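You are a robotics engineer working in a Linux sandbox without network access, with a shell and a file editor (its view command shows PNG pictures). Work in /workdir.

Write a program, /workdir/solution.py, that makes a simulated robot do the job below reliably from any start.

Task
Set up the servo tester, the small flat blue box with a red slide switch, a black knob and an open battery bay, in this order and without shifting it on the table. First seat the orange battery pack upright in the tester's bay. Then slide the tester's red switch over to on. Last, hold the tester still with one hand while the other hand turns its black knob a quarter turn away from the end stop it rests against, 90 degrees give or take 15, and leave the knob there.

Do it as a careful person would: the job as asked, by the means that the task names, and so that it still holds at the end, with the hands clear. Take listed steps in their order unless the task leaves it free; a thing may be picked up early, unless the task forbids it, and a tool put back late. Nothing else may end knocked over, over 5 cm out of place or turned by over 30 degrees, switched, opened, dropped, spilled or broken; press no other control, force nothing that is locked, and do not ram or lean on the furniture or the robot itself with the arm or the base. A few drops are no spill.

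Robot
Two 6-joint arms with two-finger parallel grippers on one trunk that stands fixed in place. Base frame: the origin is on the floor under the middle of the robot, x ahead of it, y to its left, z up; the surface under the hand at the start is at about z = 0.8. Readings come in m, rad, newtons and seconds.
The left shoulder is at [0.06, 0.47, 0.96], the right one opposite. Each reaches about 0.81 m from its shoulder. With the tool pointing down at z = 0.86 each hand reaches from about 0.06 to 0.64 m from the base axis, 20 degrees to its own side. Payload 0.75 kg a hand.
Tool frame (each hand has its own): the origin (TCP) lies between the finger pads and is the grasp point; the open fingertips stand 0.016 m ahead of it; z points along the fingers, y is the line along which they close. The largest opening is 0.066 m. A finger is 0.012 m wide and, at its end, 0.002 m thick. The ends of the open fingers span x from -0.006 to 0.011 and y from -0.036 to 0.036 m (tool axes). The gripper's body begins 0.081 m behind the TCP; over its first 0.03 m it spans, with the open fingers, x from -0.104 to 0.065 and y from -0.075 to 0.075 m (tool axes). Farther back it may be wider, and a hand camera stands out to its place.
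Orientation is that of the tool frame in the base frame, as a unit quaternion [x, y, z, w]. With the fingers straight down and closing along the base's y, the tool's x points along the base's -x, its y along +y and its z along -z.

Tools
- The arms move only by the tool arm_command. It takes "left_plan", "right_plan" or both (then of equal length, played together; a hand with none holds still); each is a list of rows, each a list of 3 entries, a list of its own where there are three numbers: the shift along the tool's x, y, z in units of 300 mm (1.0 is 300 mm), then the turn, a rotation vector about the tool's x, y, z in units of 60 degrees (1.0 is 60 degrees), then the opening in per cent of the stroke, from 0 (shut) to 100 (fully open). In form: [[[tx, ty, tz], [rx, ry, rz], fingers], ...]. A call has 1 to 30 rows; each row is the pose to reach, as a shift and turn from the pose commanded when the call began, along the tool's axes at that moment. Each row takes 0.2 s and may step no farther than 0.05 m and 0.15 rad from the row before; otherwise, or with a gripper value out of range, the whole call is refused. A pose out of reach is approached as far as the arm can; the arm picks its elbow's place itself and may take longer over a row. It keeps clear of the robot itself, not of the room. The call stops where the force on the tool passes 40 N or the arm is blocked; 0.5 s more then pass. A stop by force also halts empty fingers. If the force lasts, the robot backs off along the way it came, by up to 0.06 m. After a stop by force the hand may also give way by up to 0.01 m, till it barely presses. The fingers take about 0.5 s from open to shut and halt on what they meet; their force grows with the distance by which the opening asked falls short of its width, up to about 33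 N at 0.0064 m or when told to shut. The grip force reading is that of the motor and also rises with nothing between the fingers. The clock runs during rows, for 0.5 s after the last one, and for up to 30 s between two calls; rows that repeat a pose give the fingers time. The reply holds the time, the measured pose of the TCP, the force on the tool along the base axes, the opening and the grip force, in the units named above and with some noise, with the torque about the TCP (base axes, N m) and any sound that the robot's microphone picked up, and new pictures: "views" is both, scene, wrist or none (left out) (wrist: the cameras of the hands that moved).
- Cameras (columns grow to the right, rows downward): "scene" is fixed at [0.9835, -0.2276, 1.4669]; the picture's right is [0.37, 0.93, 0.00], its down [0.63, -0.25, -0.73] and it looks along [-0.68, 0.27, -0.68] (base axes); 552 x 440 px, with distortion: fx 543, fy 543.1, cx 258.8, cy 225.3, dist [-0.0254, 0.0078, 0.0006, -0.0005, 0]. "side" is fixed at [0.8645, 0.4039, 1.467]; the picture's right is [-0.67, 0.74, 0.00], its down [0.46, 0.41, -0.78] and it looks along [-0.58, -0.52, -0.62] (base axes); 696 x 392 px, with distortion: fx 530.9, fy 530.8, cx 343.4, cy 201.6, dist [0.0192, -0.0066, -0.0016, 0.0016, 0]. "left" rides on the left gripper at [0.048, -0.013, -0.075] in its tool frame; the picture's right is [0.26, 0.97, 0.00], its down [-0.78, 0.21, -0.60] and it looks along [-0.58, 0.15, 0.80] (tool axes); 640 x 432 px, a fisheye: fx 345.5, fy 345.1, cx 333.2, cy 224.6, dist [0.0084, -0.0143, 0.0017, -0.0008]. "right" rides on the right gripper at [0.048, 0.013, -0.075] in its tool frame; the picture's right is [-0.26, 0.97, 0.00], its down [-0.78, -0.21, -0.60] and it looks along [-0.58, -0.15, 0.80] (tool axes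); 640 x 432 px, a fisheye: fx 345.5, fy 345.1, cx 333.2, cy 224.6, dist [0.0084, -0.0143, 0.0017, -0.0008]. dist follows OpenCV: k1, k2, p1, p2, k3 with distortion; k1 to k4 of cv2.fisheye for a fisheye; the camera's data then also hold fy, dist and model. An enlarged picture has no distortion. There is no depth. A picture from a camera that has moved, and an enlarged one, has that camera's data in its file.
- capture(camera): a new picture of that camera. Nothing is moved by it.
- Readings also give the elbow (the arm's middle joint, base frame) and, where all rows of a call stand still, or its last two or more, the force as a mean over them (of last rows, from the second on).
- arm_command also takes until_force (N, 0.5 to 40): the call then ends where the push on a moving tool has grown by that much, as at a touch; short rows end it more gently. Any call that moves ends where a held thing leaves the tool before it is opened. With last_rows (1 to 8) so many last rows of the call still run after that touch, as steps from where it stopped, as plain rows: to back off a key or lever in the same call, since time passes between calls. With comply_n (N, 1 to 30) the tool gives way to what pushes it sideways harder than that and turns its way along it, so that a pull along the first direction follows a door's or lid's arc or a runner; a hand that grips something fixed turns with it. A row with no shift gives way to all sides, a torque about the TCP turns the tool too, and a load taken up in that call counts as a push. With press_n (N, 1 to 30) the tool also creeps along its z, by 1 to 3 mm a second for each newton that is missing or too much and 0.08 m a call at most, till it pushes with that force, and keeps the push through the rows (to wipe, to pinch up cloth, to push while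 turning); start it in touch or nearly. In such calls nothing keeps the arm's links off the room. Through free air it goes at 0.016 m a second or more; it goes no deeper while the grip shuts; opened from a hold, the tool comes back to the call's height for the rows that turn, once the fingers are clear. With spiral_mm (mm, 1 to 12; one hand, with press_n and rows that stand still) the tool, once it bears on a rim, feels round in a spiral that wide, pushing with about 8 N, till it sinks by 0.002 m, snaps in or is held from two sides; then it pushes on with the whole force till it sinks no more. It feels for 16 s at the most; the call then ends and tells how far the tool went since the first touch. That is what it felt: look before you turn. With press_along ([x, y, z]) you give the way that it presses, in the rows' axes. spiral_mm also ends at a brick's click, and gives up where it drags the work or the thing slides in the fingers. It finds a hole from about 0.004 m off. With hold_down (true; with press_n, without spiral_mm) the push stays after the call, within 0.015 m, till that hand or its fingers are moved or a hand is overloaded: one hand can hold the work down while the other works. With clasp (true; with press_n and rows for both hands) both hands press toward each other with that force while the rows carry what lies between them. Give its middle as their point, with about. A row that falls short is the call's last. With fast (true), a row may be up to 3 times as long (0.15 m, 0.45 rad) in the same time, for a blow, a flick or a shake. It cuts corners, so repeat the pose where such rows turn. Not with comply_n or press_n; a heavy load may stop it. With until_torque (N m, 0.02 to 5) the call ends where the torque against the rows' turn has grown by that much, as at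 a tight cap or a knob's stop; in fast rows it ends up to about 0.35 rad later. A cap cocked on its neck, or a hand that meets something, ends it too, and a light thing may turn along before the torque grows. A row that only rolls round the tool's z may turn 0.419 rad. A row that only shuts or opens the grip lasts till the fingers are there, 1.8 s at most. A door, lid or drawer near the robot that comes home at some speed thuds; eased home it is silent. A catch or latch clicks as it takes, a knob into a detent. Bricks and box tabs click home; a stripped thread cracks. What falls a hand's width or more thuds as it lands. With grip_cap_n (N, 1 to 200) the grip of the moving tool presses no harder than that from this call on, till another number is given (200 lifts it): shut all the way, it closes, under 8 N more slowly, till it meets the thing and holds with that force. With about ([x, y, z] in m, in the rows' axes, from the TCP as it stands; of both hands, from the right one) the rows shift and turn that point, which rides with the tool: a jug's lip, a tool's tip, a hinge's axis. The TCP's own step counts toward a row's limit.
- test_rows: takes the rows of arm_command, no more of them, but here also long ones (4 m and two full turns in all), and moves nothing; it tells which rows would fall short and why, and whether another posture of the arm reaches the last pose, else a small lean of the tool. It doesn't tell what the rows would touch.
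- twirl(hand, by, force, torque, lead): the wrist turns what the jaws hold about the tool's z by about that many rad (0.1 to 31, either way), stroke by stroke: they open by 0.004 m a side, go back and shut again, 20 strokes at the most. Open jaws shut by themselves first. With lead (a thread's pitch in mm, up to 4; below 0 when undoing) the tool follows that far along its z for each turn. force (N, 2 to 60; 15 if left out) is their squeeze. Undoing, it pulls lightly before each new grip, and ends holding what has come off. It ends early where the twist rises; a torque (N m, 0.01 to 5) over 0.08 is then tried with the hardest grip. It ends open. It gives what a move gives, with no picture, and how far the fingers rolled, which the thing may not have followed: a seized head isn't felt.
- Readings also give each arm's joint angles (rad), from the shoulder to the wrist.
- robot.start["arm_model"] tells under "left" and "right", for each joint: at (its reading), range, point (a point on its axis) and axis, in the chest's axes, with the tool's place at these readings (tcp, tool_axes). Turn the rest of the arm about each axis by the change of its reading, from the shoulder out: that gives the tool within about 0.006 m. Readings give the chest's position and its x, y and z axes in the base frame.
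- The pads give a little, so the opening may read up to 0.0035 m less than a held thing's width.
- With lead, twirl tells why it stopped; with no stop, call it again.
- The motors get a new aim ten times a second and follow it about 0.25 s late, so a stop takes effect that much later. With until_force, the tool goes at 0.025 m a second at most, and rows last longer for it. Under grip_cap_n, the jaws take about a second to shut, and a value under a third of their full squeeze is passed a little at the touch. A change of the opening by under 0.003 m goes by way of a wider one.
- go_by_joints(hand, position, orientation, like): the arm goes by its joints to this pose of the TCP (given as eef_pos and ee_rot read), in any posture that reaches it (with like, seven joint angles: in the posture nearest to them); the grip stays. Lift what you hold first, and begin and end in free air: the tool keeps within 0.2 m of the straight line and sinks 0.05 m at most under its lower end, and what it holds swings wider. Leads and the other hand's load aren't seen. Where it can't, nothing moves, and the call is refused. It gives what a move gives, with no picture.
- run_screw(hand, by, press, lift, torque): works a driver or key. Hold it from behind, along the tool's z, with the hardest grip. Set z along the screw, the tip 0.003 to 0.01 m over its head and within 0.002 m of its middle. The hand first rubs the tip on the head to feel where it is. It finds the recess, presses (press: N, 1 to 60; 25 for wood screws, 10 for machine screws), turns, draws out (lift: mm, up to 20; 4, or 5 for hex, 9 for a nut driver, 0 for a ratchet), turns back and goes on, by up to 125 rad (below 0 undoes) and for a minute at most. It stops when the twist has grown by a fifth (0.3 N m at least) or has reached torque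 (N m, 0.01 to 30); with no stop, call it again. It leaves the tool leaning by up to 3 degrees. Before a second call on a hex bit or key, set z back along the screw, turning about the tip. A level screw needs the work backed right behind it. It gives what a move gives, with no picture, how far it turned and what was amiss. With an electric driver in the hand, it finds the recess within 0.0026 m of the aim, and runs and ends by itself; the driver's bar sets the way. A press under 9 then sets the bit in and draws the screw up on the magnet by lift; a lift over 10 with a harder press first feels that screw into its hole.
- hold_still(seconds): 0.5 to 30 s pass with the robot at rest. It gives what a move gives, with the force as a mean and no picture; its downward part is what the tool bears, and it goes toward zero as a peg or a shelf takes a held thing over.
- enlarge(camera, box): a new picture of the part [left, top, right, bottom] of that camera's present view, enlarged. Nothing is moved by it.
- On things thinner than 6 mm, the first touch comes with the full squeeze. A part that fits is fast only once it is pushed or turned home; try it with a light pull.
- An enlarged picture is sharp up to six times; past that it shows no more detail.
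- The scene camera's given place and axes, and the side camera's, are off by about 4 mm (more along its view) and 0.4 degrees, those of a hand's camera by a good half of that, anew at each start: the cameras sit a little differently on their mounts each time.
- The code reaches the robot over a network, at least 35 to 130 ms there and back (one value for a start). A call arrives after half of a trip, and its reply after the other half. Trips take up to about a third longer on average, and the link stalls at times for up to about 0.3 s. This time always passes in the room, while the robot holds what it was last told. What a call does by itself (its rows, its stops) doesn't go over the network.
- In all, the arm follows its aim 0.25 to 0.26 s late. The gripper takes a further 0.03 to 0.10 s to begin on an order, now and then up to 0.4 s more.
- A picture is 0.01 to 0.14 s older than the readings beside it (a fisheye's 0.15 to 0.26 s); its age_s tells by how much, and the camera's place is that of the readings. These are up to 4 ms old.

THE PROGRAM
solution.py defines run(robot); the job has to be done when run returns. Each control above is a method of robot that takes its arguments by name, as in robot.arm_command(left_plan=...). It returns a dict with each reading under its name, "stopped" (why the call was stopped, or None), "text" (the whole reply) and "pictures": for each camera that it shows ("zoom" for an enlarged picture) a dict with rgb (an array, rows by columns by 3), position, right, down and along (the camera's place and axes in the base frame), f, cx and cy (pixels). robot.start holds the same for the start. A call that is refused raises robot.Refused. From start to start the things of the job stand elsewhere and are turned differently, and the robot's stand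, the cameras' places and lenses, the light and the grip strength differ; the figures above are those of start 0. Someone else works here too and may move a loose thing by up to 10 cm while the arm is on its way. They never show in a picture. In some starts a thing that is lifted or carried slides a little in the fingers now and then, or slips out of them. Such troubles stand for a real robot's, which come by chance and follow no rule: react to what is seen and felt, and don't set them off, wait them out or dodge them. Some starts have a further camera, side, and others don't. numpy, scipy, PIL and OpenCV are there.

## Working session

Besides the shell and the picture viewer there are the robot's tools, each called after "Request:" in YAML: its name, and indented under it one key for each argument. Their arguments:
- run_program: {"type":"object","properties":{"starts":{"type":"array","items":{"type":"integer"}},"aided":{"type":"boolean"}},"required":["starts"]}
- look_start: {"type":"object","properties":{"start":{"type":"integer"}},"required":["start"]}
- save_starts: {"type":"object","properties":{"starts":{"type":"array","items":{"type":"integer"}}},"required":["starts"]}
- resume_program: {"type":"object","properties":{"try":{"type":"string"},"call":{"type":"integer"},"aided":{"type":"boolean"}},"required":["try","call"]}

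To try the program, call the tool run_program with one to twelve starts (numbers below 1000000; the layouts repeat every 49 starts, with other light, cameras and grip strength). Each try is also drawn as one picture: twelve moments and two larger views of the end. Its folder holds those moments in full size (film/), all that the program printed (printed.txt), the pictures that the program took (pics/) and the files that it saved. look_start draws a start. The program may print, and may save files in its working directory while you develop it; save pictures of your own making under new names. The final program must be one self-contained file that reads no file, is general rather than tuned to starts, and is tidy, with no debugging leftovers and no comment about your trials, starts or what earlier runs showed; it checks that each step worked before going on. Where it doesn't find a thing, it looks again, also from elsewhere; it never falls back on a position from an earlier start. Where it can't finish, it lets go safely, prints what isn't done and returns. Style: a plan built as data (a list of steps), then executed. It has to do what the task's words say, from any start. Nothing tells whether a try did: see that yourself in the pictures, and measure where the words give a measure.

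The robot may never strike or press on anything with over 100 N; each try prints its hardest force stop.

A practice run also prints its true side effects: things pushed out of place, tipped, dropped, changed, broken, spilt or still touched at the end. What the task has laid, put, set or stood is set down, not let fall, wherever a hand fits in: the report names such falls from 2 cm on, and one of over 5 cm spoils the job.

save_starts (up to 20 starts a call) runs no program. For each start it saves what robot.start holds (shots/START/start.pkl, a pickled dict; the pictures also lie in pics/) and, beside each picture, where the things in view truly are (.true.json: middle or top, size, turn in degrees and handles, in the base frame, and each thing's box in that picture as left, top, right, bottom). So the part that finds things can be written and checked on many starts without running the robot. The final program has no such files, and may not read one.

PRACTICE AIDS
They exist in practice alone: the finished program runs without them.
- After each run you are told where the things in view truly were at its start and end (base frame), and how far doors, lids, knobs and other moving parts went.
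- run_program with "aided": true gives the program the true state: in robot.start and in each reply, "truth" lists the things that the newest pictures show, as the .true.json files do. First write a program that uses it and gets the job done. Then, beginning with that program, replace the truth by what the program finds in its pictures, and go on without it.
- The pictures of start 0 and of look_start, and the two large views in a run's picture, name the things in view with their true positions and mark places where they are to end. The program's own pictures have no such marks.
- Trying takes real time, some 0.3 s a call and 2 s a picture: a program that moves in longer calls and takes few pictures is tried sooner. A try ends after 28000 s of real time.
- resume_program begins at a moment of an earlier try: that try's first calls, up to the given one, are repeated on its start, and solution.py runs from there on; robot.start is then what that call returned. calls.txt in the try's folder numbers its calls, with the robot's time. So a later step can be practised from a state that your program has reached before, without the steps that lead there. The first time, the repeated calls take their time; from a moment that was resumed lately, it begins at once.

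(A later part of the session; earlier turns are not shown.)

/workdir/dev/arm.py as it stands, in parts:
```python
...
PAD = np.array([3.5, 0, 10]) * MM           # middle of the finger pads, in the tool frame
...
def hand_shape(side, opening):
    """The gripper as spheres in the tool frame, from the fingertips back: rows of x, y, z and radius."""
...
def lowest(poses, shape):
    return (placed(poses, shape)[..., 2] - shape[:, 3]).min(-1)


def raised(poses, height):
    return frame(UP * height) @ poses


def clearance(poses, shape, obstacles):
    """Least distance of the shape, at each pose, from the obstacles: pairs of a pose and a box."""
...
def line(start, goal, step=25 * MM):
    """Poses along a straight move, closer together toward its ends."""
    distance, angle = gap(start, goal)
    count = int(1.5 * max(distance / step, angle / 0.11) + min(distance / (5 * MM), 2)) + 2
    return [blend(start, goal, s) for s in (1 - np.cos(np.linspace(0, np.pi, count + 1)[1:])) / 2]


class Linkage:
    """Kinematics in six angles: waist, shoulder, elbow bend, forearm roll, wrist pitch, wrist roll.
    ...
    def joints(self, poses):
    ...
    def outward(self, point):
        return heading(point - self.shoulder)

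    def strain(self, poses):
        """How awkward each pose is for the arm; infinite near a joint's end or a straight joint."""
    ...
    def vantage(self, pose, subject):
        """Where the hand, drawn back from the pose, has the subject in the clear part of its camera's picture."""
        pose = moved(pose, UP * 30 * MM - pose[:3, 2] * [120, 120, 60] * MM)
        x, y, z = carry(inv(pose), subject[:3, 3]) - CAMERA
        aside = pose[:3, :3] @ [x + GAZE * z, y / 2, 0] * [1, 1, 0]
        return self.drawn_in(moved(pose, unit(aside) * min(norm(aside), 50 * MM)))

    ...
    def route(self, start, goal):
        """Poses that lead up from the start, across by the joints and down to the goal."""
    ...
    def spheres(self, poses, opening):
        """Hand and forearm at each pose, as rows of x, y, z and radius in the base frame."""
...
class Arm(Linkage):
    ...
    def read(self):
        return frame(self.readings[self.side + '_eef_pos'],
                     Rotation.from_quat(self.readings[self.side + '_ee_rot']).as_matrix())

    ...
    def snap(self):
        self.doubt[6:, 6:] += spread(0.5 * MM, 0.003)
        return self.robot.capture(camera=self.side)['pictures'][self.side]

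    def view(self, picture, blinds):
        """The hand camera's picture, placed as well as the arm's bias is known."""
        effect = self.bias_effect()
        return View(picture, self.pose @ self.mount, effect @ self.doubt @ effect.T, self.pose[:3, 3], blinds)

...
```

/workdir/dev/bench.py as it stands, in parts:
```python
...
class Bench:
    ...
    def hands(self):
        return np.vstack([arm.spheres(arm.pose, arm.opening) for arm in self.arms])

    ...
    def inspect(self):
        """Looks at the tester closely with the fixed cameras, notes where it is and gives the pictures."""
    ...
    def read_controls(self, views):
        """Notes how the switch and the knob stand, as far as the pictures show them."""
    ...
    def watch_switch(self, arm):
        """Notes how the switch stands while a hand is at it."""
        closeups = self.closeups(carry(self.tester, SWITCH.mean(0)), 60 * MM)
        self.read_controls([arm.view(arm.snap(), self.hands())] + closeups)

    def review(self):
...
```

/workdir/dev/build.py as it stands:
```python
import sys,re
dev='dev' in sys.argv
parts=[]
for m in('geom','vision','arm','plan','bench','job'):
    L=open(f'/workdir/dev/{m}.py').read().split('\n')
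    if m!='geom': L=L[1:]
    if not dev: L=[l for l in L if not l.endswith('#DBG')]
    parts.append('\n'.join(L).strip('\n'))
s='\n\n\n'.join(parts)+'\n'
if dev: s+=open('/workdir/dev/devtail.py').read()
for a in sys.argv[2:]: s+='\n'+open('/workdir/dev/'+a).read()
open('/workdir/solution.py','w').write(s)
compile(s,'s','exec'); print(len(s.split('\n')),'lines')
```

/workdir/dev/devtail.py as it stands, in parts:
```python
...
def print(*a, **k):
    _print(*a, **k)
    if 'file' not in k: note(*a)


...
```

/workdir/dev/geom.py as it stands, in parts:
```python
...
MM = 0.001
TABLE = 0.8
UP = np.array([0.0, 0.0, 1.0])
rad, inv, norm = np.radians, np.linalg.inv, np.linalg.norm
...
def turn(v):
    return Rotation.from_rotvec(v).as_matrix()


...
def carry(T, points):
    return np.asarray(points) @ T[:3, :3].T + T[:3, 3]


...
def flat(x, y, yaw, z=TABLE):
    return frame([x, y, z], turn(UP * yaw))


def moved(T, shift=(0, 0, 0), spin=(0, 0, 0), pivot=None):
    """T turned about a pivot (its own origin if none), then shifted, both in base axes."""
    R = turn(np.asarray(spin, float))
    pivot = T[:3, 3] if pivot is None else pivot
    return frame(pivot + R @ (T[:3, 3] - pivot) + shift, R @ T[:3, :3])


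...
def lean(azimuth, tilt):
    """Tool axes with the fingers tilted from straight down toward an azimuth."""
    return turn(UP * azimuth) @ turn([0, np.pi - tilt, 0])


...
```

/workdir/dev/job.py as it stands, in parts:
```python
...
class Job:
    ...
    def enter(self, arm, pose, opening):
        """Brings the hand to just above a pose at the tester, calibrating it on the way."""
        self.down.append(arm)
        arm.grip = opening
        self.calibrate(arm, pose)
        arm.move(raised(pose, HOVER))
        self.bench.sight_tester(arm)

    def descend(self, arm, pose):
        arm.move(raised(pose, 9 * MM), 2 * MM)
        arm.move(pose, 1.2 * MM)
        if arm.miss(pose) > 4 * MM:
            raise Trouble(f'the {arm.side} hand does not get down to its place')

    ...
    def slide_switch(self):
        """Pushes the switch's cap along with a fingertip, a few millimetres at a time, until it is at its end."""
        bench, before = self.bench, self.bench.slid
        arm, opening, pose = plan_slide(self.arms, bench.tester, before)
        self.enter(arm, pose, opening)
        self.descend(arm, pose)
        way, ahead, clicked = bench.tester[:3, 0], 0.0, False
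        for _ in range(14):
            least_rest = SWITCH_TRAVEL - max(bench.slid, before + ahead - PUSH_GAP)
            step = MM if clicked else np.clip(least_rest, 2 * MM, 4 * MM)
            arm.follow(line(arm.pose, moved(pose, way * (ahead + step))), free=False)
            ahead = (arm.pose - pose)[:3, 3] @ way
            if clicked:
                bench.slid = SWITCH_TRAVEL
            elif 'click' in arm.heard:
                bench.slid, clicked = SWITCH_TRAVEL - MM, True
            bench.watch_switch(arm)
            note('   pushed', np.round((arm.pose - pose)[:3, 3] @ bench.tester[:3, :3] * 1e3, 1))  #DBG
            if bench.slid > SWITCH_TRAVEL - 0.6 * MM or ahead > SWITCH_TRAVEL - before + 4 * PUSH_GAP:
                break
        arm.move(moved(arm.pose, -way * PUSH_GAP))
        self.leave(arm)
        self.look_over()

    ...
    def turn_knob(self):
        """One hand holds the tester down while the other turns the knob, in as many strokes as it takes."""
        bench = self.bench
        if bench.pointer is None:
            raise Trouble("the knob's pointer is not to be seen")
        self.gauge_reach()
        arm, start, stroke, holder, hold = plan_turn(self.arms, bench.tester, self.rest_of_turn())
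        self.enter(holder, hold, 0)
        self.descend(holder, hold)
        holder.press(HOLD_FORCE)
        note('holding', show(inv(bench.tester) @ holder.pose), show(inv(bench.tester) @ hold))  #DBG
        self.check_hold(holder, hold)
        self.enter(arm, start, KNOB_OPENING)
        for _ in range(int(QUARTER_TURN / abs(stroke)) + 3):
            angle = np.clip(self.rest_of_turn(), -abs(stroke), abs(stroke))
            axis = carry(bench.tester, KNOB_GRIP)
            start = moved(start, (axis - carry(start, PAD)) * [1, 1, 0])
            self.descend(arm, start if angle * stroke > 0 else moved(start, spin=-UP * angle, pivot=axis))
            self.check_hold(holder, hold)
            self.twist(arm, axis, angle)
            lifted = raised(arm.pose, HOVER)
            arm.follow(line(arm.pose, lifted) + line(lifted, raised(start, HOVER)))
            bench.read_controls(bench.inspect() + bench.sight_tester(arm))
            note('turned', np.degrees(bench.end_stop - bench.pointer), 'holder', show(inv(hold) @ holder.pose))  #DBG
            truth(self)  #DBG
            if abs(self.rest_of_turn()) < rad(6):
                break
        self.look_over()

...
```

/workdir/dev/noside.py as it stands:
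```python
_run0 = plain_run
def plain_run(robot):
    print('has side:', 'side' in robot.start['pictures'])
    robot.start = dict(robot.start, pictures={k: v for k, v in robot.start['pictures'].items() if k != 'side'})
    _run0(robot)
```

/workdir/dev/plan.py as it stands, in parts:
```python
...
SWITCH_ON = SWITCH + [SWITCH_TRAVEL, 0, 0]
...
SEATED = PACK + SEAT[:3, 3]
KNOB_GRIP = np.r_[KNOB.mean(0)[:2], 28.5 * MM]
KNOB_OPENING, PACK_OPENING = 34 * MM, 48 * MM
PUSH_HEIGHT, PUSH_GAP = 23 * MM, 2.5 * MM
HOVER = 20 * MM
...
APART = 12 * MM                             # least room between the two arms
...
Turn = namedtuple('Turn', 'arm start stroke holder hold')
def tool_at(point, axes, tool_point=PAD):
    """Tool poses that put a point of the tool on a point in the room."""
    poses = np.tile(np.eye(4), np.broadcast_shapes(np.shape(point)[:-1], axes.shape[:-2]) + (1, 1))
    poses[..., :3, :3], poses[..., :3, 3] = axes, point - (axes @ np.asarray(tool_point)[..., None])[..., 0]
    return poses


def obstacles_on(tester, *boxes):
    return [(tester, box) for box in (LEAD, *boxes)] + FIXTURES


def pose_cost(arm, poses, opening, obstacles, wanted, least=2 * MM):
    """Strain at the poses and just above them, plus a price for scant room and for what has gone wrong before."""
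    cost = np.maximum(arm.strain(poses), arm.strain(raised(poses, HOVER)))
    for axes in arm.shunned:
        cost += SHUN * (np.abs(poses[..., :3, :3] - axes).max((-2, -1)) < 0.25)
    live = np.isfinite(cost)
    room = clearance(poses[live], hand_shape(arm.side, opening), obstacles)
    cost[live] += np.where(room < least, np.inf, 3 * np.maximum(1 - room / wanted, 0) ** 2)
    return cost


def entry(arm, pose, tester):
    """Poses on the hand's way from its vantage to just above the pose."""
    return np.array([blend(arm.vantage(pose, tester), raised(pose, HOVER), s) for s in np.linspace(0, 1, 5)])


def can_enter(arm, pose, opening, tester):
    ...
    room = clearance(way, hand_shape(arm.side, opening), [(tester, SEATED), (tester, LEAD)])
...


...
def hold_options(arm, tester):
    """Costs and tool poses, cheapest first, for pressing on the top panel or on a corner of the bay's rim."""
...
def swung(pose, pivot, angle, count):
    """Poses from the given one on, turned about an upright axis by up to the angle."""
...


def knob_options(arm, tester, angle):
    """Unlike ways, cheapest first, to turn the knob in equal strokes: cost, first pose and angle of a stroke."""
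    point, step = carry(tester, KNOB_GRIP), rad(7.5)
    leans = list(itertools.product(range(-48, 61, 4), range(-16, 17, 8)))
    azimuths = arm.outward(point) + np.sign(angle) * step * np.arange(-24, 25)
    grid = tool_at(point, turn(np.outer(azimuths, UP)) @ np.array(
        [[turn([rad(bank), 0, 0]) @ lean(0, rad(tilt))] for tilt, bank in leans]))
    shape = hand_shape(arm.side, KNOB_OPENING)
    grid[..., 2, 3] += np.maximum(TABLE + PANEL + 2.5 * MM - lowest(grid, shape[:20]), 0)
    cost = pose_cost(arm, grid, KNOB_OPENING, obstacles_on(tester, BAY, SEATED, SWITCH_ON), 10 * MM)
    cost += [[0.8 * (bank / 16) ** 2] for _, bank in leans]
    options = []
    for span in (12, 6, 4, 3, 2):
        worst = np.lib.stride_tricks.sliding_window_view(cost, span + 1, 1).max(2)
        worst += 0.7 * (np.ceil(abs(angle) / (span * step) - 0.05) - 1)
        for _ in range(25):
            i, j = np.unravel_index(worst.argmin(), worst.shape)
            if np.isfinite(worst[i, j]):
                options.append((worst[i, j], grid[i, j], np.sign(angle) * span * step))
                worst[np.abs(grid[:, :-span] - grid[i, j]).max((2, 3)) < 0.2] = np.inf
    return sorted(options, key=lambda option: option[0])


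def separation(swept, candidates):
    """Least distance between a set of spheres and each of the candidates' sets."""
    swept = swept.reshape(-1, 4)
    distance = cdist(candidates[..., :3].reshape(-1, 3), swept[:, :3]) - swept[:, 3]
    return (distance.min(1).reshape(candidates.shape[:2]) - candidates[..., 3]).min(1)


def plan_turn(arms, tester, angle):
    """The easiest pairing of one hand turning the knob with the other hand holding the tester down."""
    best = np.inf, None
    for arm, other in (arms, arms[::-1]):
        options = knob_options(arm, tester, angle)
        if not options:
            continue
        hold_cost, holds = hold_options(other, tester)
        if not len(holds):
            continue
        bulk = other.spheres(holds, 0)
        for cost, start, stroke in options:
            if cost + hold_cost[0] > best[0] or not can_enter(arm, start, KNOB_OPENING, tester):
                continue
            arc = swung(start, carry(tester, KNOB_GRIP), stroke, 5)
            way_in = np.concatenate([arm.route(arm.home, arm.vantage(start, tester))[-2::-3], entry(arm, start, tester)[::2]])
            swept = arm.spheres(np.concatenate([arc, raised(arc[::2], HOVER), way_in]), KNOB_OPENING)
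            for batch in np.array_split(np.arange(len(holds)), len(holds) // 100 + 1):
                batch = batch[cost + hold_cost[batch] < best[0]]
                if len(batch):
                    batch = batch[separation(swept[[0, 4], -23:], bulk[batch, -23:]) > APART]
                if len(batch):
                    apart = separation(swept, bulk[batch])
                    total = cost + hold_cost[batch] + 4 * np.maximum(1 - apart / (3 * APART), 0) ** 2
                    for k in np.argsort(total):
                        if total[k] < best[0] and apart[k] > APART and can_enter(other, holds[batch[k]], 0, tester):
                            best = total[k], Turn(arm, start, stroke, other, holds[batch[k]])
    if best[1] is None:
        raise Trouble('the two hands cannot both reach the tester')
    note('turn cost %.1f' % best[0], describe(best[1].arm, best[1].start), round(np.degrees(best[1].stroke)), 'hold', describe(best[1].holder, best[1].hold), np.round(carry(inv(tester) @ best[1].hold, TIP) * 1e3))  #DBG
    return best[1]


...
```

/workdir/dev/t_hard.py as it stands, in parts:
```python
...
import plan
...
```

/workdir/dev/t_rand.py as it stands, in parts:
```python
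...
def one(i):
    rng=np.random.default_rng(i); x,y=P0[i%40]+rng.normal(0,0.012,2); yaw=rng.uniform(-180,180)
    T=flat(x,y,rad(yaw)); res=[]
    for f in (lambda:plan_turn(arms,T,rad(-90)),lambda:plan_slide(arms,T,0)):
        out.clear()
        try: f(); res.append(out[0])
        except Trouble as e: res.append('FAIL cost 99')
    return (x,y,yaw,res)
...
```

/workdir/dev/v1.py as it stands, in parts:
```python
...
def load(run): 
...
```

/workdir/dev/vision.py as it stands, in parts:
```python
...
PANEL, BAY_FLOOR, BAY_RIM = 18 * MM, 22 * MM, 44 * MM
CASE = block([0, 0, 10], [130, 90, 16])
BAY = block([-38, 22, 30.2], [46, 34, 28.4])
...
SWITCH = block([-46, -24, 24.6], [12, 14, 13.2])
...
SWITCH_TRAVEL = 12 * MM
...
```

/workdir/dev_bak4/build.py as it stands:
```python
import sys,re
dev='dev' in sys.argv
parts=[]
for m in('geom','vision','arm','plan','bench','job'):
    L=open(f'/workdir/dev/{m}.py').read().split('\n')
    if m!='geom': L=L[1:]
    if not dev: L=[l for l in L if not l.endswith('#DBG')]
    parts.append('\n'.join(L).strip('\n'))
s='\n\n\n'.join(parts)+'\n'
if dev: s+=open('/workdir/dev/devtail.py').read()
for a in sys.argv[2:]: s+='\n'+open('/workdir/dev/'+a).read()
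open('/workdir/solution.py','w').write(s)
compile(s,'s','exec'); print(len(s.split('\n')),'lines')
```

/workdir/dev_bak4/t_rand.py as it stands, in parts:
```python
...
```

```bash
cd /workdir/dev; python3 - <<'E'
def sub(f,a,b):
    s=open(f).read(); assert s.count(a)==1,(f,a,s.count(a)); open(f,'w').write(s.replace(a,b))
sub('plan.py',"point, step = carry(tester, KNOB_GRIP), rad(7.5)","point, step = carry(tester, KNOB_GRIP), rad(2.5)")
sub('plan.py',"np.arange(-24, 25)","np.arange(-72, 73)")
sub('plan.py',"for span in (12, 6, 4, 3, 2):","for span in (36, 18, 12, 9, 6, 4):")
E
time python3 t_hard.py | tail -n +3 | head -30
```

```text
5.8 r tilt32 bank-16 bend0.86 lift1.05 spin 0.19 -22 enter True apart arc 8 way 28 room 3
6.5 r tilt32 bank-16 bend0.86 lift1.05 spin 0.19 -15 enter True apart arc 14 way 28 room 3
6.9 r tilt22 bank 16 bend0.62 lift1.15 spin 0.31 -15 enter True apart arc 37 way 45 room 3
7.6 r tilt25 bank -8 bend0.70 lift1.11 spin 0.22 -10 enter False apart arc 21 way 32 room 4
8.2 r tilt22 bank 16 bend0.64 lift1.14 spin 0.36 -10 enter False apart arc 38 way 45 room 4
8.9 r tilt20 bank-16 bend0.56 lift1.17 spin -2.79 -10 enter True apart arc 36 way 45 room 4
9.9 r tilt20 bank  0 bend0.57 lift1.17 spin 0.28 -15 enter True apart arc 26 way 36 room 3
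12.0 r tilt20 bank  0 bend0.55 lift1.18 spin 0.38 -10 enter False apart arc 26 way 35 room 3
real	0m2.655s
user	0m1.935s
sys	0m0.781s
```

```bash
cd /workdir/dev; cat > t_hard3.py <<'E'
import sys,pickle
from plan import *
np.set_printoptions(precision=2,suppress=True,linewidth=200)
st=pickle.load(open('/workdir/shots/28/start.pkl','rb'))
arms=[Linkage(st,s) for s in('left','right')]
tester=flat(.565,-.136,rad(66))
arm=arms[1]
point=carry(tester,KNOB_GRIP); shape=hand_shape('right',KNOB_OPENING)
az=np.arange(-180,180,1.0); out=[]
for tilt in range(-48,69,2):
  for bank in range(-24,25,4):
    g=tool_at(point,turn(np.outer(arm.outward(point)+rad(az),UP))@(turn([rad(bank),0,0])@lean(0,rad(tilt))))
    g[...,2,3]+=np.maximum(TABLE+PANEL+2.5*MM-lowest(g,shape[:20]),0)
    s=np.maximum(arm.strain(g),arm.strain(raised(g,HOVER))); b=arm.joints(g)[:,2]
    ok=np.isfinite(s)&(b>0.55)
    if not ok.any(): continue
    room=np.full(len(g),-1.); room[ok]=clearance(g[ok],shape,obstacles_on(tester,BAY,SEATED,SWITCH_ON,CASE*[[1,1,1],[1,1,0.8]]))
    w=np.lib.stride_tricks.sliding_window_view
    r=[w(room,n+1).min(1) for n in (10,15,22,30)]
    k=r[1].argmax()
    out.append((r[1].max(),tilt,bank,az[k],b[k:k+16].min(),[round(x.max()*1e3,1) for x in r]))
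for o in sorted(out,key=lambda o:-o[0])[:40]: print('tilt %3d bank %3d az %4d bend %.2f room(10,15,22,30) %s'%(o[1:5]+(np.array(o[5]),)))
E
python3 t_hard3.py
```

```text
tilt  10 bank  24 az  -43 bend 0.57 room(10,15,22,30) [ 6.1  6.1  0.7 -7.6]
tilt  26 bank -24 az  -12 bend 0.55 room(10,15,22,30) [ 6.1  6.1  2.  -7.7]
tilt  26 bank -20 az  -14 bend 0.56 room(10,15,22,30) [ 6.1  6.1  1.  -8.6]
tilt  28 bank -24 az  -15 bend 0.57 room(10,15,22,30) [ 6.1  6.1  4.  -4.5]
tilt  12 bank  20 az  -41 bend 0.56 room(10,15,22,30) [ 6.1  5.7 -1.4 -9.2]
tilt  12 bank  24 az  -42 bend 0.63 room(10,15,22,30) [ 6.1  5.6  3.5 -5. ]
tilt  24 bank -24 az   -8 bend 0.56 room(10,15,22,30) [  6.1   5.5  -2.2 -12.2]
tilt  26 bank -16 az  -17 bend 0.56 room(10,15,22,30) [ 5.7  5.4  0.9 -8.5]
tilt  28 bank -20 az  -18 bend 0.56 room(10,15,22,30) [ 4.8  4.8  4.8 -3.9]
tilt   8 bank  24 az  -48 bend 0.56 room(10,15,22,30) [  6.1   4.3  -3.1 -11.2]
tilt  24 bank -20 az  -10 bend 0.56 room(10,15,22,30) [  6.1   4.1  -3.5 -13.3]
tilt  14 bank  20 az  -40 bend 0.62 room(10,15,22,30) [ 5.5  4.1  3.2 -4.9]
tilt  14 bank  16 az  -39 bend 0.56 room(10,15,22,30) [ 6.1  4.  -2.6 -9.3]
tilt  30 bank -24 az  -19 bend 0.55 room(10,15,22,30) [ 4.6  3.7  3.6 -1.1]
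tilt  24 bank -16 az  -13 bend 0.55 room(10,15,22,30) [  6.1   3.7  -3.7 -13.3]
tilt  24 bank  -8 az  -20 bend 0.57 room(10,15,22,30) [  4.6   3.3  -2.5 -11.4]
tilt  26 bank -12 az  -16 bend 0.63 room(10,15,22,30) [ 4.3  3.3  1.7 -7.2]
tilt  14 bank  24 az  -41 bend 0.68 room(10,15,22,30) [ 4.3  3.3  3.2 -1.1]
tilt  16 bank  12 az  -36 bend 0.56 room(10,15,22,30) [ 5.6  3.2 -1.9 -7.5]
tilt  24 bank -12 az  -16 bend 0.56 room(10,15,22,30) [  6.1   3.1  -4.1 -13.4]
tilt  -8 bank -24 az  137 bend 0.56 room(10,15,22,30) [  6.1   3.   -4.6 -12.9]
tilt  28 bank -16 az  -12 bend 0.71 room(10,15,22,30) [ 3.5  2.9  2.8 -2.4]
tilt  16 bank  16 az  -38 bend 0.62 room(10,15,22,30) [ 4.6  2.6  0.7 -3.2]
tilt  18 bank   8 az  -33 bend 0.57 room(10,15,22,30) [ 4.8  2.4 -0.6 -4. ]
tilt  30 bank -20 az  -22 bend 0.55 room(10,15,22,30) [2.6 2.2 2.2 0.7]
tilt -26 bank -24 az -180 bend 0.57 room(10,15,22,30) [  1.9   1.9 -13.6 -18. ]
tilt  16 bank  20 az  -40 bend 0.69 room(10,15,22,30) [ 4.   1.9  0.9 -0.2]
tilt  20 bank   4 az  -30 bend 0.56 room(10,15,22,30) [ 3.9  1.8 -3.4 -8.6]
tilt  18 bank  12 az  -35 bend 0.63 room(10,15,22,30) [ 3.6  1.7 -1.4 -3. ]
tilt  24 bank  -4 az  -22 bend 0.61 room(10,15,22,30) [ 3.2  1.6 -0.2 -8.4]
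tilt -10 bank -20 az  139 bend 0.55 room(10,15,22,30) [  6.1   1.6  -5.6 -13.5]
tilt  32 bank -24 az  -22 bend 0.56 room(10,15,22,30) [ 3.1  1.6  1.  -0.5]
tilt  22 bank   0 az  -26 bend 0.58 room(10,15,22,30) [  3.6   1.5  -2.9 -10.8]
tilt  26 bank  -8 az  -18 bend 0.66 room(10,15,22,30) [ 3.2  1.5  0.2 -5. ]
tilt  22 bank -24 az   -4 bend 0.55 room(10,15,22,30) [  6.1   1.5  -6.5 -15. ]
tilt  16 bank  24 az  -41 bend 0.75 room(10,15,22,30) [2.9 1.2 0.9 0.9]
tilt  28 bank -12 az  -14 bend 0.72 room(10,15,22,30) [ 2.5  1.2  0.4 -1. ]
tilt  10 bank  20 az  -48 bend 0.55 room(10,15,22,30) [  6.1   1.1  -5.8 -12.7]
tilt  18 bank  16 az  -37 bend 0.69 room(10,15,22,30) [ 3.3  0.9 -1.7 -2.1]
tilt  20 bank   8 az  -32 bend 0.64 room(10,15,22,30) [ 3.2  0.9 -2.2 -5.2]
```

```bash
cd /workdir/dev; python3 - <<'E'
def sub(f,a,b):
    s=open(f).read(); assert s.count(a)==1,(f,a,s.count(a)); open(f,'w').write(s.replace(a,b))
sub('plan.py','''def pose_cost(arm,''','''def cramped(room, least, wanted, weight):
    """The price of having less room than is wanted. A little less than the least is a last resort."""
    lack = np.maximum(least - room, 0)
    last_resort = np.where(lack > 4 * MM, np.inf, 10 * (lack > 0) + 3 * lack / MM)
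    return weight * np.maximum(1 - room / wanted, 0) ** 2 + last_resort


def pose_cost(arm,''')
sub('plan.py',"cost[live] += np.where(room < least, np.inf, 3 * np.maximum(1 - room / wanted, 0) ** 2)","cost[live] += cramped(room, least, wanted, 3)")
s=open('plan.py').read()
a=s.index("def plan_turn("); b=s.index("    if best[1] is None:")
s=s[:a]+'''def sweep(arm, start, stroke, tester):
    """The spheres that an arm passes through in a stroke, its two ends first, and on its way there."""
    arc = swung(start, carry(tester, KNOB_GRIP), stroke, 5)[[0, 4, 1, 2, 3]]
    way_in = [*arm.route(arm.home, arm.vantage(start, tester))[-2::-3], *entry(arm, start, tester)[::2]]
    return arm.spheres(np.concatenate([arc, raised(arc[[0, 1, 3]], HOVER), way_in]), KNOB_OPENING)


def plan_turn(arms, tester, angle):
    """The easiest pairing of one hand turning the knob with the other hand holding the tester down."""
    best = np.inf, None
    for arm, other in (arms, arms[::-1]):
        hold_cost, holds = hold_options(other, tester)
        bulk = other.spheres(holds, 0)
        for cost, start, stroke in knob_options(arm, tester, angle) if len(holds) else []:
            if cost + hold_cost[0] > best[0] or not can_enter(arm, start, KNOB_OPENING, tester):
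                continue
            swept = sweep(arm, start, stroke, tester)
            for batch in np.array_split(np.arange(len(holds)), len(holds) // 100 + 1):
                for arm_part, other_part in ((swept[:2, -23:], bulk[:, -23:]), (swept, bulk)):
                    total = cost + hold_cost[batch] + cramped(separation(arm_part, other_part[batch]), APART, 3 * APART, 4)
                    batch, total = batch[total < best[0]], total[total < best[0]]
                for k in np.argsort(total):
                    if can_enter(other, holds[batch[k]], 0, tester):
                        best = total[k], Turn(arm, start, stroke, other, holds[batch[k]])
                        break
'''+s[b:]
s=s.replace("return (distance.min(1).reshape(candidates.shape[:2]) - candidates[..., 3]).min(1)","return (distance.min(1).reshape(candidates.shape[:2]) - candidates[..., 3]).min(1)")
s=s.replace('''            for batch in np.array_split(np.arange(len(holds)), len(holds) // 100 + 1):
                for arm_part''','''            for batch in np.array_split(np.arange(len(holds)), len(holds) // 100 + 1):
                batch = batch[cost + hold_cost[batch] < best[0]]
                for arm_part''')
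open('plan.py','w').write(s)
E
cat > t_28.py <<'E'
from dbg import *
from plan import *
import plan,time
from multiprocessing import Pool
st=pickle.load(open('../shots/0/start.pkl','rb'))
arms=[Linkage(st,s) for s in('left','right')]
out=[]; plan.note=lambda *a:out.append(' '.join(map(str,a)))
def one(i):
    rng=np.random.default_rng(i); x,y=np.array([.563,-.138])+rng.normal(0,0.007,2); yaw=65+rng.uniform(-6,6)
    T=flat(x,y,rad(yaw)); out.clear(); t=time.time()
    try:
        p=plan_turn(arms,T,rad(-90)); arc=swung(p.start,carry(T,KNOB_GRIP),p.stroke,7)
        r=out[0]+' room %.1f'%(1e3*clearance(arc,hand_shape(p.arm.side,KNOB_OPENING),obstacles_on(T,BAY,SEATED,SWITCH_ON)).min())
    except Trouble as e: r='FAIL'
    return '(%.3f %.3f %.0f) %s %.0fs'%(x,y,yaw,r,time.time()-t)
if __name__=='__main__':
    with Pool(2) as P: print('\n'.join(P.map(one,range(24))))
E
OMP_NUM_THREADS=1 python3 t_28.py
```

```text
(0.564 -0.139 59) turn cost 8.2 r tilt20 bank-16 bend0.59 lift1.16 -15 hold l tilt54 bank 31 bend0.65 lift1.26 [55. 37. 25.] room 4.9 1s
(0.565 -0.132 61) turn cost 8.9 r tilt22 bank 16 bend0.62 lift1.14 -15 hold l tilt54 bank-31 bend0.67 lift1.25 [57. 36. 25.] room 2.5 1s
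(0.564 -0.142 69) turn cost 8.5 r tilt22 bank 16 bend0.65 lift1.13 -15 hold l tilt54 bank-31 bend0.67 lift1.25 [56. 36. 25.] room 2.6 1s
(0.577 -0.156 69) turn cost 10.1 r tilt22 bank 16 bend0.59 lift1.16 -15 hold l tilt60 bank 17 bend0.64 lift1.29 [58. 36. 25.] room 2.4 1s
(0.558 -0.139 71) turn cost 8.6 r tilt22 bank 16 bend0.67 lift1.12 -15 hold l tilt54 bank-31 bend0.74 lift1.21 [56. 36. 25.] room 2.3 1s
(0.557 -0.147 65) turn cost 6.9 r tilt20 bank 16 bend0.59 lift1.16 -22 hold l tilt54 bank-31 bend0.65 lift1.26 [57. 36. 25.] room 3.4 1s
(0.570 -0.126 63) turn cost 11.7 r tilt22 bank 16 bend0.52 lift1.20 -15 hold l tilt54 bank-31 bend0.71 lift1.23 [57. 36. 25.] room 2.4 1s
(0.563 -0.136 68) turn cost 8.8 r tilt22 bank 16 bend0.62 lift1.14 -15 hold l tilt54 bank-31 bend0.72 lift1.22 [56. 36. 25.] room 2.4 1s
(0.551 -0.147 63) turn cost 6.1 r tilt20 bank 16 bend0.61 lift1.15 -30 hold l tilt54 bank-31 bend0.68 lift1.25 [57. 36. 25.] room 3.4 1s
(0.557 -0.136 66) turn cost 8.2 r tilt20 bank 16 bend0.58 lift1.16 -15 hold l tilt54 bank-31 bend0.71 lift1.23 [48. 36. 25.] room 3.3 1s
(0.555 -0.143 69) turn cost 7.3 r tilt20 bank 16 bend0.56 lift1.17 -22 hold l tilt54 bank-31 bend0.72 lift1.22 [56. 36. 25.] room 2.8 1s
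(0.563 -0.128 66) turn cost 9.3 r tilt22 bank 16 bend0.59 lift1.16 -15 hold l tilt54 bank-31 bend0.73 lift1.22 [48. 36. 25.] room 2.4 1s
(0.563 -0.131 61) turn cost 8.6 r tilt22 bank 16 bend0.64 lift1.14 -15 hold l tilt54 bank-31 bend0.69 lift1.24 [49. 36. 25.] room 2.7 1s
(0.576 -0.160 69) turn cost 9.6 r tilt22 bank 16 bend0.63 lift1.14 -15 hold l tilt60 bank 17 bend0.63 lift1.30 [58. 36. 25.] room 2.6 1s
(0.568 -0.145 67) turn cost 9.0 r tilt22 bank 16 bend0.63 lift1.14 -15 hold l tilt54 bank 31 bend0.64 lift1.26 [55. 37. 25.] room 2.4 1s
(0.553 -0.145 66) turn cost 6.5 r tilt20 bank 16 bend0.61 lift1.14 -22 hold l tilt54 bank-31 bend0.71 lift1.23 [56. 36. 25.] room 3.2 1s
(0.559 -0.134 60) turn cost 7.7 r tilt20 bank-16 bend0.60 lift1.15 -15 hold l tilt54 bank-31 bend0.70 lift1.23 [57. 36. 25.] room 5.0 1s
(0.571 -0.136 66) turn cost 10.0 r tilt22 bank 16 bend0.57 lift1.17 -15 hold l tilt54 bank-31 bend0.65 lift1.26 [57. 36. 25.] room 2.6 1s
(0.560 -0.146 62) turn cost 7.3 r tilt20 bank 16 bend0.58 lift1.16 -22 hold l tilt54 bank 31 bend0.65 lift1.26 [55. 37. 25.] room 3.5 1s
(0.560 -0.131 62) turn cost 8.5 r tilt22 bank 16 bend0.66 lift1.13 -15 hold l tilt54 bank-31 bend0.71 lift1.23 [48. 36. 25.] room 2.2 1s
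(0.560 -0.130 60) turn cost 8.7 r tilt22 bank 16 bend0.65 lift1.13 -15 hold l tilt54 bank-31 bend0.71 lift1.23 [49. 36. 25.] room 2.1 1s
(0.566 -0.127 68) turn cost 9.6 r tilt22 bank 16 bend0.56 lift1.18 -15 hold l tilt54 bank-31 bend0.73 lift1.22 [48. 36. 25.] room 2.3 1s
(0.553 -0.146 60) turn cost 6.3 r tilt20 bank 16 bend0.60 lift1.15 -30 hold l tilt54 bank 31 bend0.67 lift1.25 [55. 37. 25.] room 3.5 1s
(0.567 -0.136 61) turn cost 8.8 r tilt22 bank 16 bend0.64 lift1.14 -15 hold l tilt54 bank 31 bend0.66 lift1.26 [55. 37. 25.] room 2.7 1s
```

```bash
cd /workdir/dev; python3 - <<'E'
def sub(f,a,b):
    s=open(f).read(); assert s.count(a)==1,(f,a,s.count(a)); open(f,'w').write(s.replace(a,b))
sub('plan.py','''    grid[..., 2, 3] += np.maximum(TABLE + PANEL + 2.5 * MM - lowest(grid, shape[:20]), 0)
''','''    rise = np.maximum(TABLE + PANEL + 2.5 * MM - lowest(grid, shape[:20]), 0)
    off_centre = (KNOB_GRIP[2] + rise - KNOB_WAIST) * grid[..., 2, 1]
    grid[..., :3, 3] += rise[..., None] * UP - off_centre[..., None] * grid[..., :3, 1] * [1, 1, 0]
''')
sub('plan.py','''KNOB_OPENING, PACK_OPENING''','''KNOB_WAIST = 25 * MM                        # height at which banked fingers centre on the knob's axis
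KNOB_OPENING, PACK_OPENING''')
sub('job.py','''        self.enter(holder, hold, 0)
''','''        planned = carry(bench.tester, KNOB_GRIP)
        self.enter(holder, hold, 0)
''')
sub('job.py','''            start = moved(start, (axis - carry(start, PAD)) * [1, 1, 0])
            self.descend(arm, start if angle * stroke > 0 else moved(start, spin=-UP * angle, pivot=axis))
''','''            first = moved(start, axis - planned)
            self.descend(arm, first if angle * stroke > 0 else moved(first, spin=-UP * angle, pivot=axis))
''')
sub('job.py',"line(lifted, raised(start, HOVER))","line(lifted, raised(first, HOVER))")
sub('bench.py','''        """Notes how the switch stands while a hand is at it."""
        closeups = self.closeups(carry(self.tester, SWITCH.mean(0)), 60 * MM)
        self.read_controls([arm.view(arm.snap(), self.hands())] + closeups)
''','''        """Notes how the switch stands, and where the tester is, while a hand is at it."""
        self.read_controls([arm.view(arm.snap(), self.hands())] + self.inspect())
''')
sub('job.py','''        way, ahead, clicked = bench.tester[:3, 0], 0.0, False
''','''        tester, way, ahead, clicked = bench.tester, bench.tester[:3, 0], 0.0, False
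''')
sub('job.py','''            if bench.slid > SWITCH_TRAVEL - 0.6 * MM or ahead > SWITCH_TRAVEL - before + 4 * PUSH_GAP:
''','''            shoved = carry(bench.tester - tester, SWITCH.mean(0)) @ way > MM
            if shoved or bench.slid > SWITCH_TRAVEL - 0.6 * MM or ahead > SWITCH_TRAVEL - before + 4 * PUSH_GAP:
''')
E
OMP_NUM_THREADS=1 python3 t_28.py | cut -c1-140; sed -i 's/    T=flat(x,y,rad(yaw)); res=\[\]/    k=max(np.hypot(x-.06,y-.47)-.81,0); x-=k*.62; y+=k*.78\n    T=flat(x,y,rad(yaw)); res=[]/' t_rand.py; OMP_NUM_THREADS=1 python3 t_rand.py 200 | cut -c1-140
```

```text
(0.564 -0.139 59) turn cost 8.0 r tilt20 bank-16 bend0.60 lift1.16 -15 hold l tilt54 bank 31 bend0.65 lift1.26 [55. 37. 25.] room 5.7 1s
(0.565 -0.132 61) turn cost 10.2 r tilt20 bank 16 bend0.52 lift1.19 -15 hold l tilt54 bank-31 bend0.66 lift1.26 [49. 36. 25.] room 3.9 1s
(0.564 -0.142 69) turn cost 8.9 r tilt22 bank 16 bend0.65 lift1.13 -15 hold l tilt54 bank-31 bend0.67 lift1.25 [56. 36. 25.] room 2.0 1s
(0.577 -0.156 69) turn cost 10.7 r tilt21 bank  8 bend0.66 lift1.13 -10 hold l tilt60 bank-34 bend0.66 lift1.29 [58. 36. 25.] room 3.2 1s
(0.558 -0.139 71) turn cost 8.4 r tilt20 bank 16 bend0.56 lift1.17 -15 hold l tilt54 bank-31 bend0.71 lift1.23 [48. 36. 25.] room 4.3 1s
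(0.557 -0.147 65) turn cost 6.9 r tilt20 bank 16 bend0.60 lift1.15 -22 hold l tilt54 bank-31 bend0.65 lift1.26 [57. 36. 25.] room 3.9 1s
(0.570 -0.126 63) turn cost 12.6 r tilt32 bank-16 bend0.77 lift1.09 -10 hold l tilt60 bank -0 bend0.57 lift1.33 [56. 38. 25.] room 2.6 1s
(0.563 -0.136 68) turn cost 9.9 r tilt21 bank  8 bend0.67 lift1.12 -10 hold l tilt54 bank 31 bend0.74 lift1.21 [55. 37. 25.] room 3.2 1s
(0.551 -0.147 63) turn cost 6.0 r tilt20 bank 16 bend0.61 lift1.15 -30 hold l tilt54 bank-31 bend0.68 lift1.25 [57. 36. 25.] room 4.0 1s
(0.557 -0.136 66) turn cost 7.9 r tilt20 bank 16 bend0.59 lift1.16 -15 hold l tilt54 bank-31 bend0.71 lift1.23 [48. 36. 25.] room 3.8 1s
(0.555 -0.143 69) turn cost 7.3 r tilt20 bank 16 bend0.57 lift1.17 -22 hold l tilt54 bank-31 bend0.72 lift1.22 [56. 36. 25.] room 3.3 1s
(0.563 -0.128 66) turn cost 10.2 r tilt32 bank-16 bend0.86 lift1.05 -15 hold l tilt60 bank  0 bend0.63 lift1.30 [56. 38. 25.] room 2.5 1s
(0.563 -0.131 61) turn cost 9.5 r tilt20 bank 16 bend0.53 lift1.19 -15 hold l tilt54 bank-31 bend0.69 lift1.24 [49. 36. 25.] room 3.6 1s
(0.576 -0.160 69) turn cost 10.0 r tilt20 bank  0 bend0.63 lift1.14 -15 hold l tilt60 bank 34 bend0.60 lift1.32 [55. 38. 25.] room 3.0 1s
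(0.568 -0.145 67) turn cost 10.1 r tilt21 bank  8 bend0.68 lift1.12 -10 hold l tilt60 bank 34 bend0.75 lift1.24 [55. 38. 25.] room 3.1 1s
(0.553 -0.145 66) turn cost 6.3 r tilt20 bank 16 bend0.62 lift1.14 -22 hold l tilt54 bank-31 bend0.71 lift1.23 [56. 36. 25.] room 3.7 1s
(0.559 -0.134 60) turn cost 7.5 r tilt20 bank-16 bend0.61 lift1.15 -15 hold l tilt54 bank-31 bend0.70 lift1.23 [57. 36. 25.] room 5.8 1s
(0.571 -0.136 66) turn cost 12.2 r tilt32 bank-16 bend0.84 lift1.06 -15 hold l tilt60 bank 34 bend0.53 lift1.35 [55. 38. 25.] room 3.0 1s
(0.560 -0.146 62) turn cost 7.2 r tilt20 bank 16 bend0.58 lift1.16 -22 hold l tilt54 bank-16 bend0.68 lift1.24 [56. 36. 25.] room 4.1 1s
(0.560 -0.131 62) turn cost 8.1 r tilt20 bank-16 bend0.58 lift1.16 -15 hold l tilt54 bank-31 bend0.73 lift1.22 [57. 36. 25.] room 3.8 1s
(0.560 -0.130 60) turn cost 8.4 r tilt22 bank 16 bend0.67 lift1.12 -15 hold l tilt54 bank-31 bend0.71 lift1.23 [49. 36. 25.] room 2.2 1s
(0.566 -0.127 68) turn cost 9.8 r tilt22 bank 16 bend0.57 lift1.17 -15 hold l tilt54 bank-31 bend0.73 lift1.22 [48. 36. 25.] room 2.2 1s
(0.553 -0.146 60) turn cost 6.1 r tilt20 bank 16 bend0.61 lift1.15 -30 hold l tilt54 bank-31 bend0.65 lift1.26 [57. 36. 25.] room 4.0 1s
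(0.567 -0.136 61) turn cost 9.7 r tilt20 bank 16 bend0.53 lift1.19 -15 hold l tilt54 bank 31 bend0.66 lift1.26 [55. 37. 25.] room 3.7 1s
[(3, np.float64(0.25)), (4, np.float64(0.15)), (5, np.float64(0.095)), (6, np.float64(0.06)), (8, np.float64(0.025)), (50, np.float64(0.015)
(0.60 -0.14 -138) FAIL cost 99
(0.59 0.08    2) FAIL cost 99
(0.54 -0.18   33) FAIL cost 99
(0.59 -0.13   62) turn cost 15.6 r tilt22 bank-16 bend0.46 lift1.23 -10 hold l tilt60 bank  0 bend0.71 lift1.26 [57. 37. 25.]
(0.57 -0.02   37) turn cost 8.2 r tilt61 bank 16 bend0.58 lift1.32 -15 hold l tilt40 bank -0 bend0.86 lift1.09 [41. 35. 24.]
(0.57 -0.15   86) turn cost 7.8 r tilt29 bank-16 bend0.61 lift1.17 -15 hold l tilt54 bank-16 bend0.72 lift1.23 [55. 38. 25.]
(0.55 -0.17   21) turn cost 7.6 r tilt21 bank  8 bend0.71 lift1.10 -45 hold l tilt60 bank 59 bend0.52 lift1.32 [-60.  34.  50.]
(0.58 -0.15  121) turn cost 7.0 r tilt18 bank  8 bend0.65 lift1.13 -22 hold l tilt60 bank-34 bend0.64 lift1.30 [56. 37. 25.]
(0.62 0.06   68) turn cost 6.7 l tilt39 bank-16 bend0.60 lift1.21 -30 hold r tilt54 bank  0 bend0.69 lift1.24 [-55. -18.  24.]
(0.56 0.03   16) turn cost 6.7 r tilt52 bank -8 bend0.57 lift1.28 -15 hold l tilt40 bank-24 bend0.92 lift1.06 [52. 35. 24.]
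(0.55 -0.14   96) turn cost 6.2 r tilt25 bank -8 bend0.71 lift1.12 -22 hold l tilt60 bank-17 bend0.81 lift1.21 [55. 40. 25.]
(0.57 -0.14   15) turn cost 6.2 r tilt36 bank  0 bend0.72 lift1.15 -30 hold l tilt60 bank 59 bend0.69 lift1.23 [-60.  34.  50.]
(0.55 -0.16   19) turn cost 5.9 r tilt21 bank  8 bend0.66 lift1.12 -45 hold l tilt60 bank 59 bend0.60 lift1.27 [-60.  34.  50.]
(0.57 -0.13  115) turn cost 5.9 r tilt22 bank 16 bend0.82 lift1.04 -30 hold l tilt60 bank -0 bend0.65 lift1.29 [ 56. -39.  25.]
(0.56 -0.17  112) turn cost 5.9 r tilt14 bank  8 bend0.75 lift1.07 -30 hold l tilt60 bank-34 bend0.68 lift1.28 [56. 37. 25.]
(0.58 -0.11    7) turn cost 5.6 r tilt40 bank  0 bend0.76 lift1.14 -30 hold l tilt48 bank-47 bend0.77 lift1.13 [-56.  37.  49.]
(0.57 -0.12   37) turn cost 5.5 r tilt25 bank-16 bend0.78 lift1.08 -30 hold l tilt60 bank 17 bend0.65 lift1.29 [34. 36. 25.]
(0.57 -0.13   12) turn cost 5.5 r tilt36 bank  0 bend0.78 lift1.12 -30 hold l tilt54 bank 53 bend0.76 lift1.16 [-59.  34.  50.]
(0.53 -0.13   75) turn cost 5.4 r tilt20 bank 16 bend0.63 lift1.14 -30 hold l tilt48 bank-29 bend0.84 lift1.14 [56. 36. 25.]
(0.56 -0.11   17) turn cost 5.0 r tilt44 bank  0 bend0.75 lift1.16 -30 hold l tilt60 bank  0 bend0.62 lift1.31 [42. 37. 25.]
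(0.53 -0.15   90) turn cost 5.0 r tilt14 bank  8 bend0.65 lift1.12 -30 hold l tilt60 bank 17 bend0.80 lift1.22 [58. 36. 25.]
(0.57 -0.16  -15) turn cost 5.0 r tilt28 bank  0 bend0.86 lift1.05 -45 hold l tilt54 bank 53 bend0.65 lift1.22 [-59.  34.  50.]
[(3, np.float64(0.015)), (4, np.float64(0.01)), (5, np.float64(0.01)), (6, np.float64(0.01)), (8, np.float64(0.01)), (50, np.float64(0.005))
(0.60 -0.05 -167) FAIL cost 99
(0.58 -0.06  159) slide cost 25.7 r tilt52 bank  0 bend0.42 lift1.36 0.066 z [-0.78 -0.12 -0.62] tips [[-89.0, 40.0, 27.0], [-79.0, -25.0, 2
(0.59 -0.05 -165) slide cost 3.4 l tilt60 bank-13 bend0.55 lift1.32 0.066 z [-0.17  0.85 -0.5 ] tips [[2.0, 3.0, 42.0], [-59.0, -18.0, 28.0]
(0.54 -0.04  137) slide cost 3.0 r tilt32 bank  8 bend0.69 lift1.15 0.066 z [-0.4  -0.35 -0.85] tips [[-99.0, 29.0, 17.0], [-68.0, -28.0, 26
(0.55 0.04  152) slide cost 2.4 l tilt48 bank-11 bend0.66 lift1.22 0 z [-0.67  0.33 -0.67] tips [[-74.0, -20.0, 27.0], [-74.0, -20.0, 27.0]]
(0.62 0.06   68) slide cost 2.3 r tilt56 bank -0 bend0.74 lift1.22 0 z [ 0.81 -0.17 -0.56] tips [[-58.0, -25.0, 27.0], [-58.0, -25.0, 27.0]]
```

```bash
cd /workdir/dev; cat > t_fail.py <<'E'
from dbg import *
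from plan import *
st=pickle.load(open('../shots/0/start.pkl','rb'))
arms=[Linkage(st,s) for s in('left','right')]
for x,y,yaw in ((.60,-.14,-138),(.59,.08,2),(.54,-.18,33),(.545,-.18,33)):
    T=flat(x,y,rad(yaw)); print(x,y,yaw)
    for arm,other in (arms,arms[::-1]):
        o=knob_options(arm,T,-rad(90)); hc,h=hold_options(other,T)
        print('  ',arm.side,'knob',len(o),[round(k[0],1) for k in o[:3]],sum(can_enter(arm,k[1],KNOB_OPENING,T) for k in o),'holds',len(h),np.round(hc[:3],1),sum(can_enter(other,k,0,T) for k in h[:300]))
E
python3 t_fail.py; python3 build.py dev noside.py
```

```text
0.6 -0.14 -138
   left knob 0 [] 0 holds 18850 [0.3 0.3 0.3] 300
   right knob 150 [np.float64(0.3), np.float64(0.4), np.float64(0.4)] 150 holds 0 [] 0
0.59 0.08 2
   left knob 0 [] 0 holds 2082 [1.1 1.1 1.1] 275
   right knob 0 [] 0 holds 2321 [0.6 0.6 0.6] 293
0.54 -0.18 33
   left knob 0 [] 0 holds 12406 [0.1 0.1 0.1] 300
   right knob 137 [np.float64(1.4), np.float64(1.5), np.float64(1.7)] 137 holds 6 [7.5 7.7 9. ] 0
0.545 -0.18 33
   left knob 0 [] 0 holds 11794 [0.1 0.1 0.1] 300
   right knob 135 [np.float64(1.6), np.float64(1.6), np.float64(1.9)] 135 holds 6 [8.4 9.1 9.4] 0
1749 lines
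```

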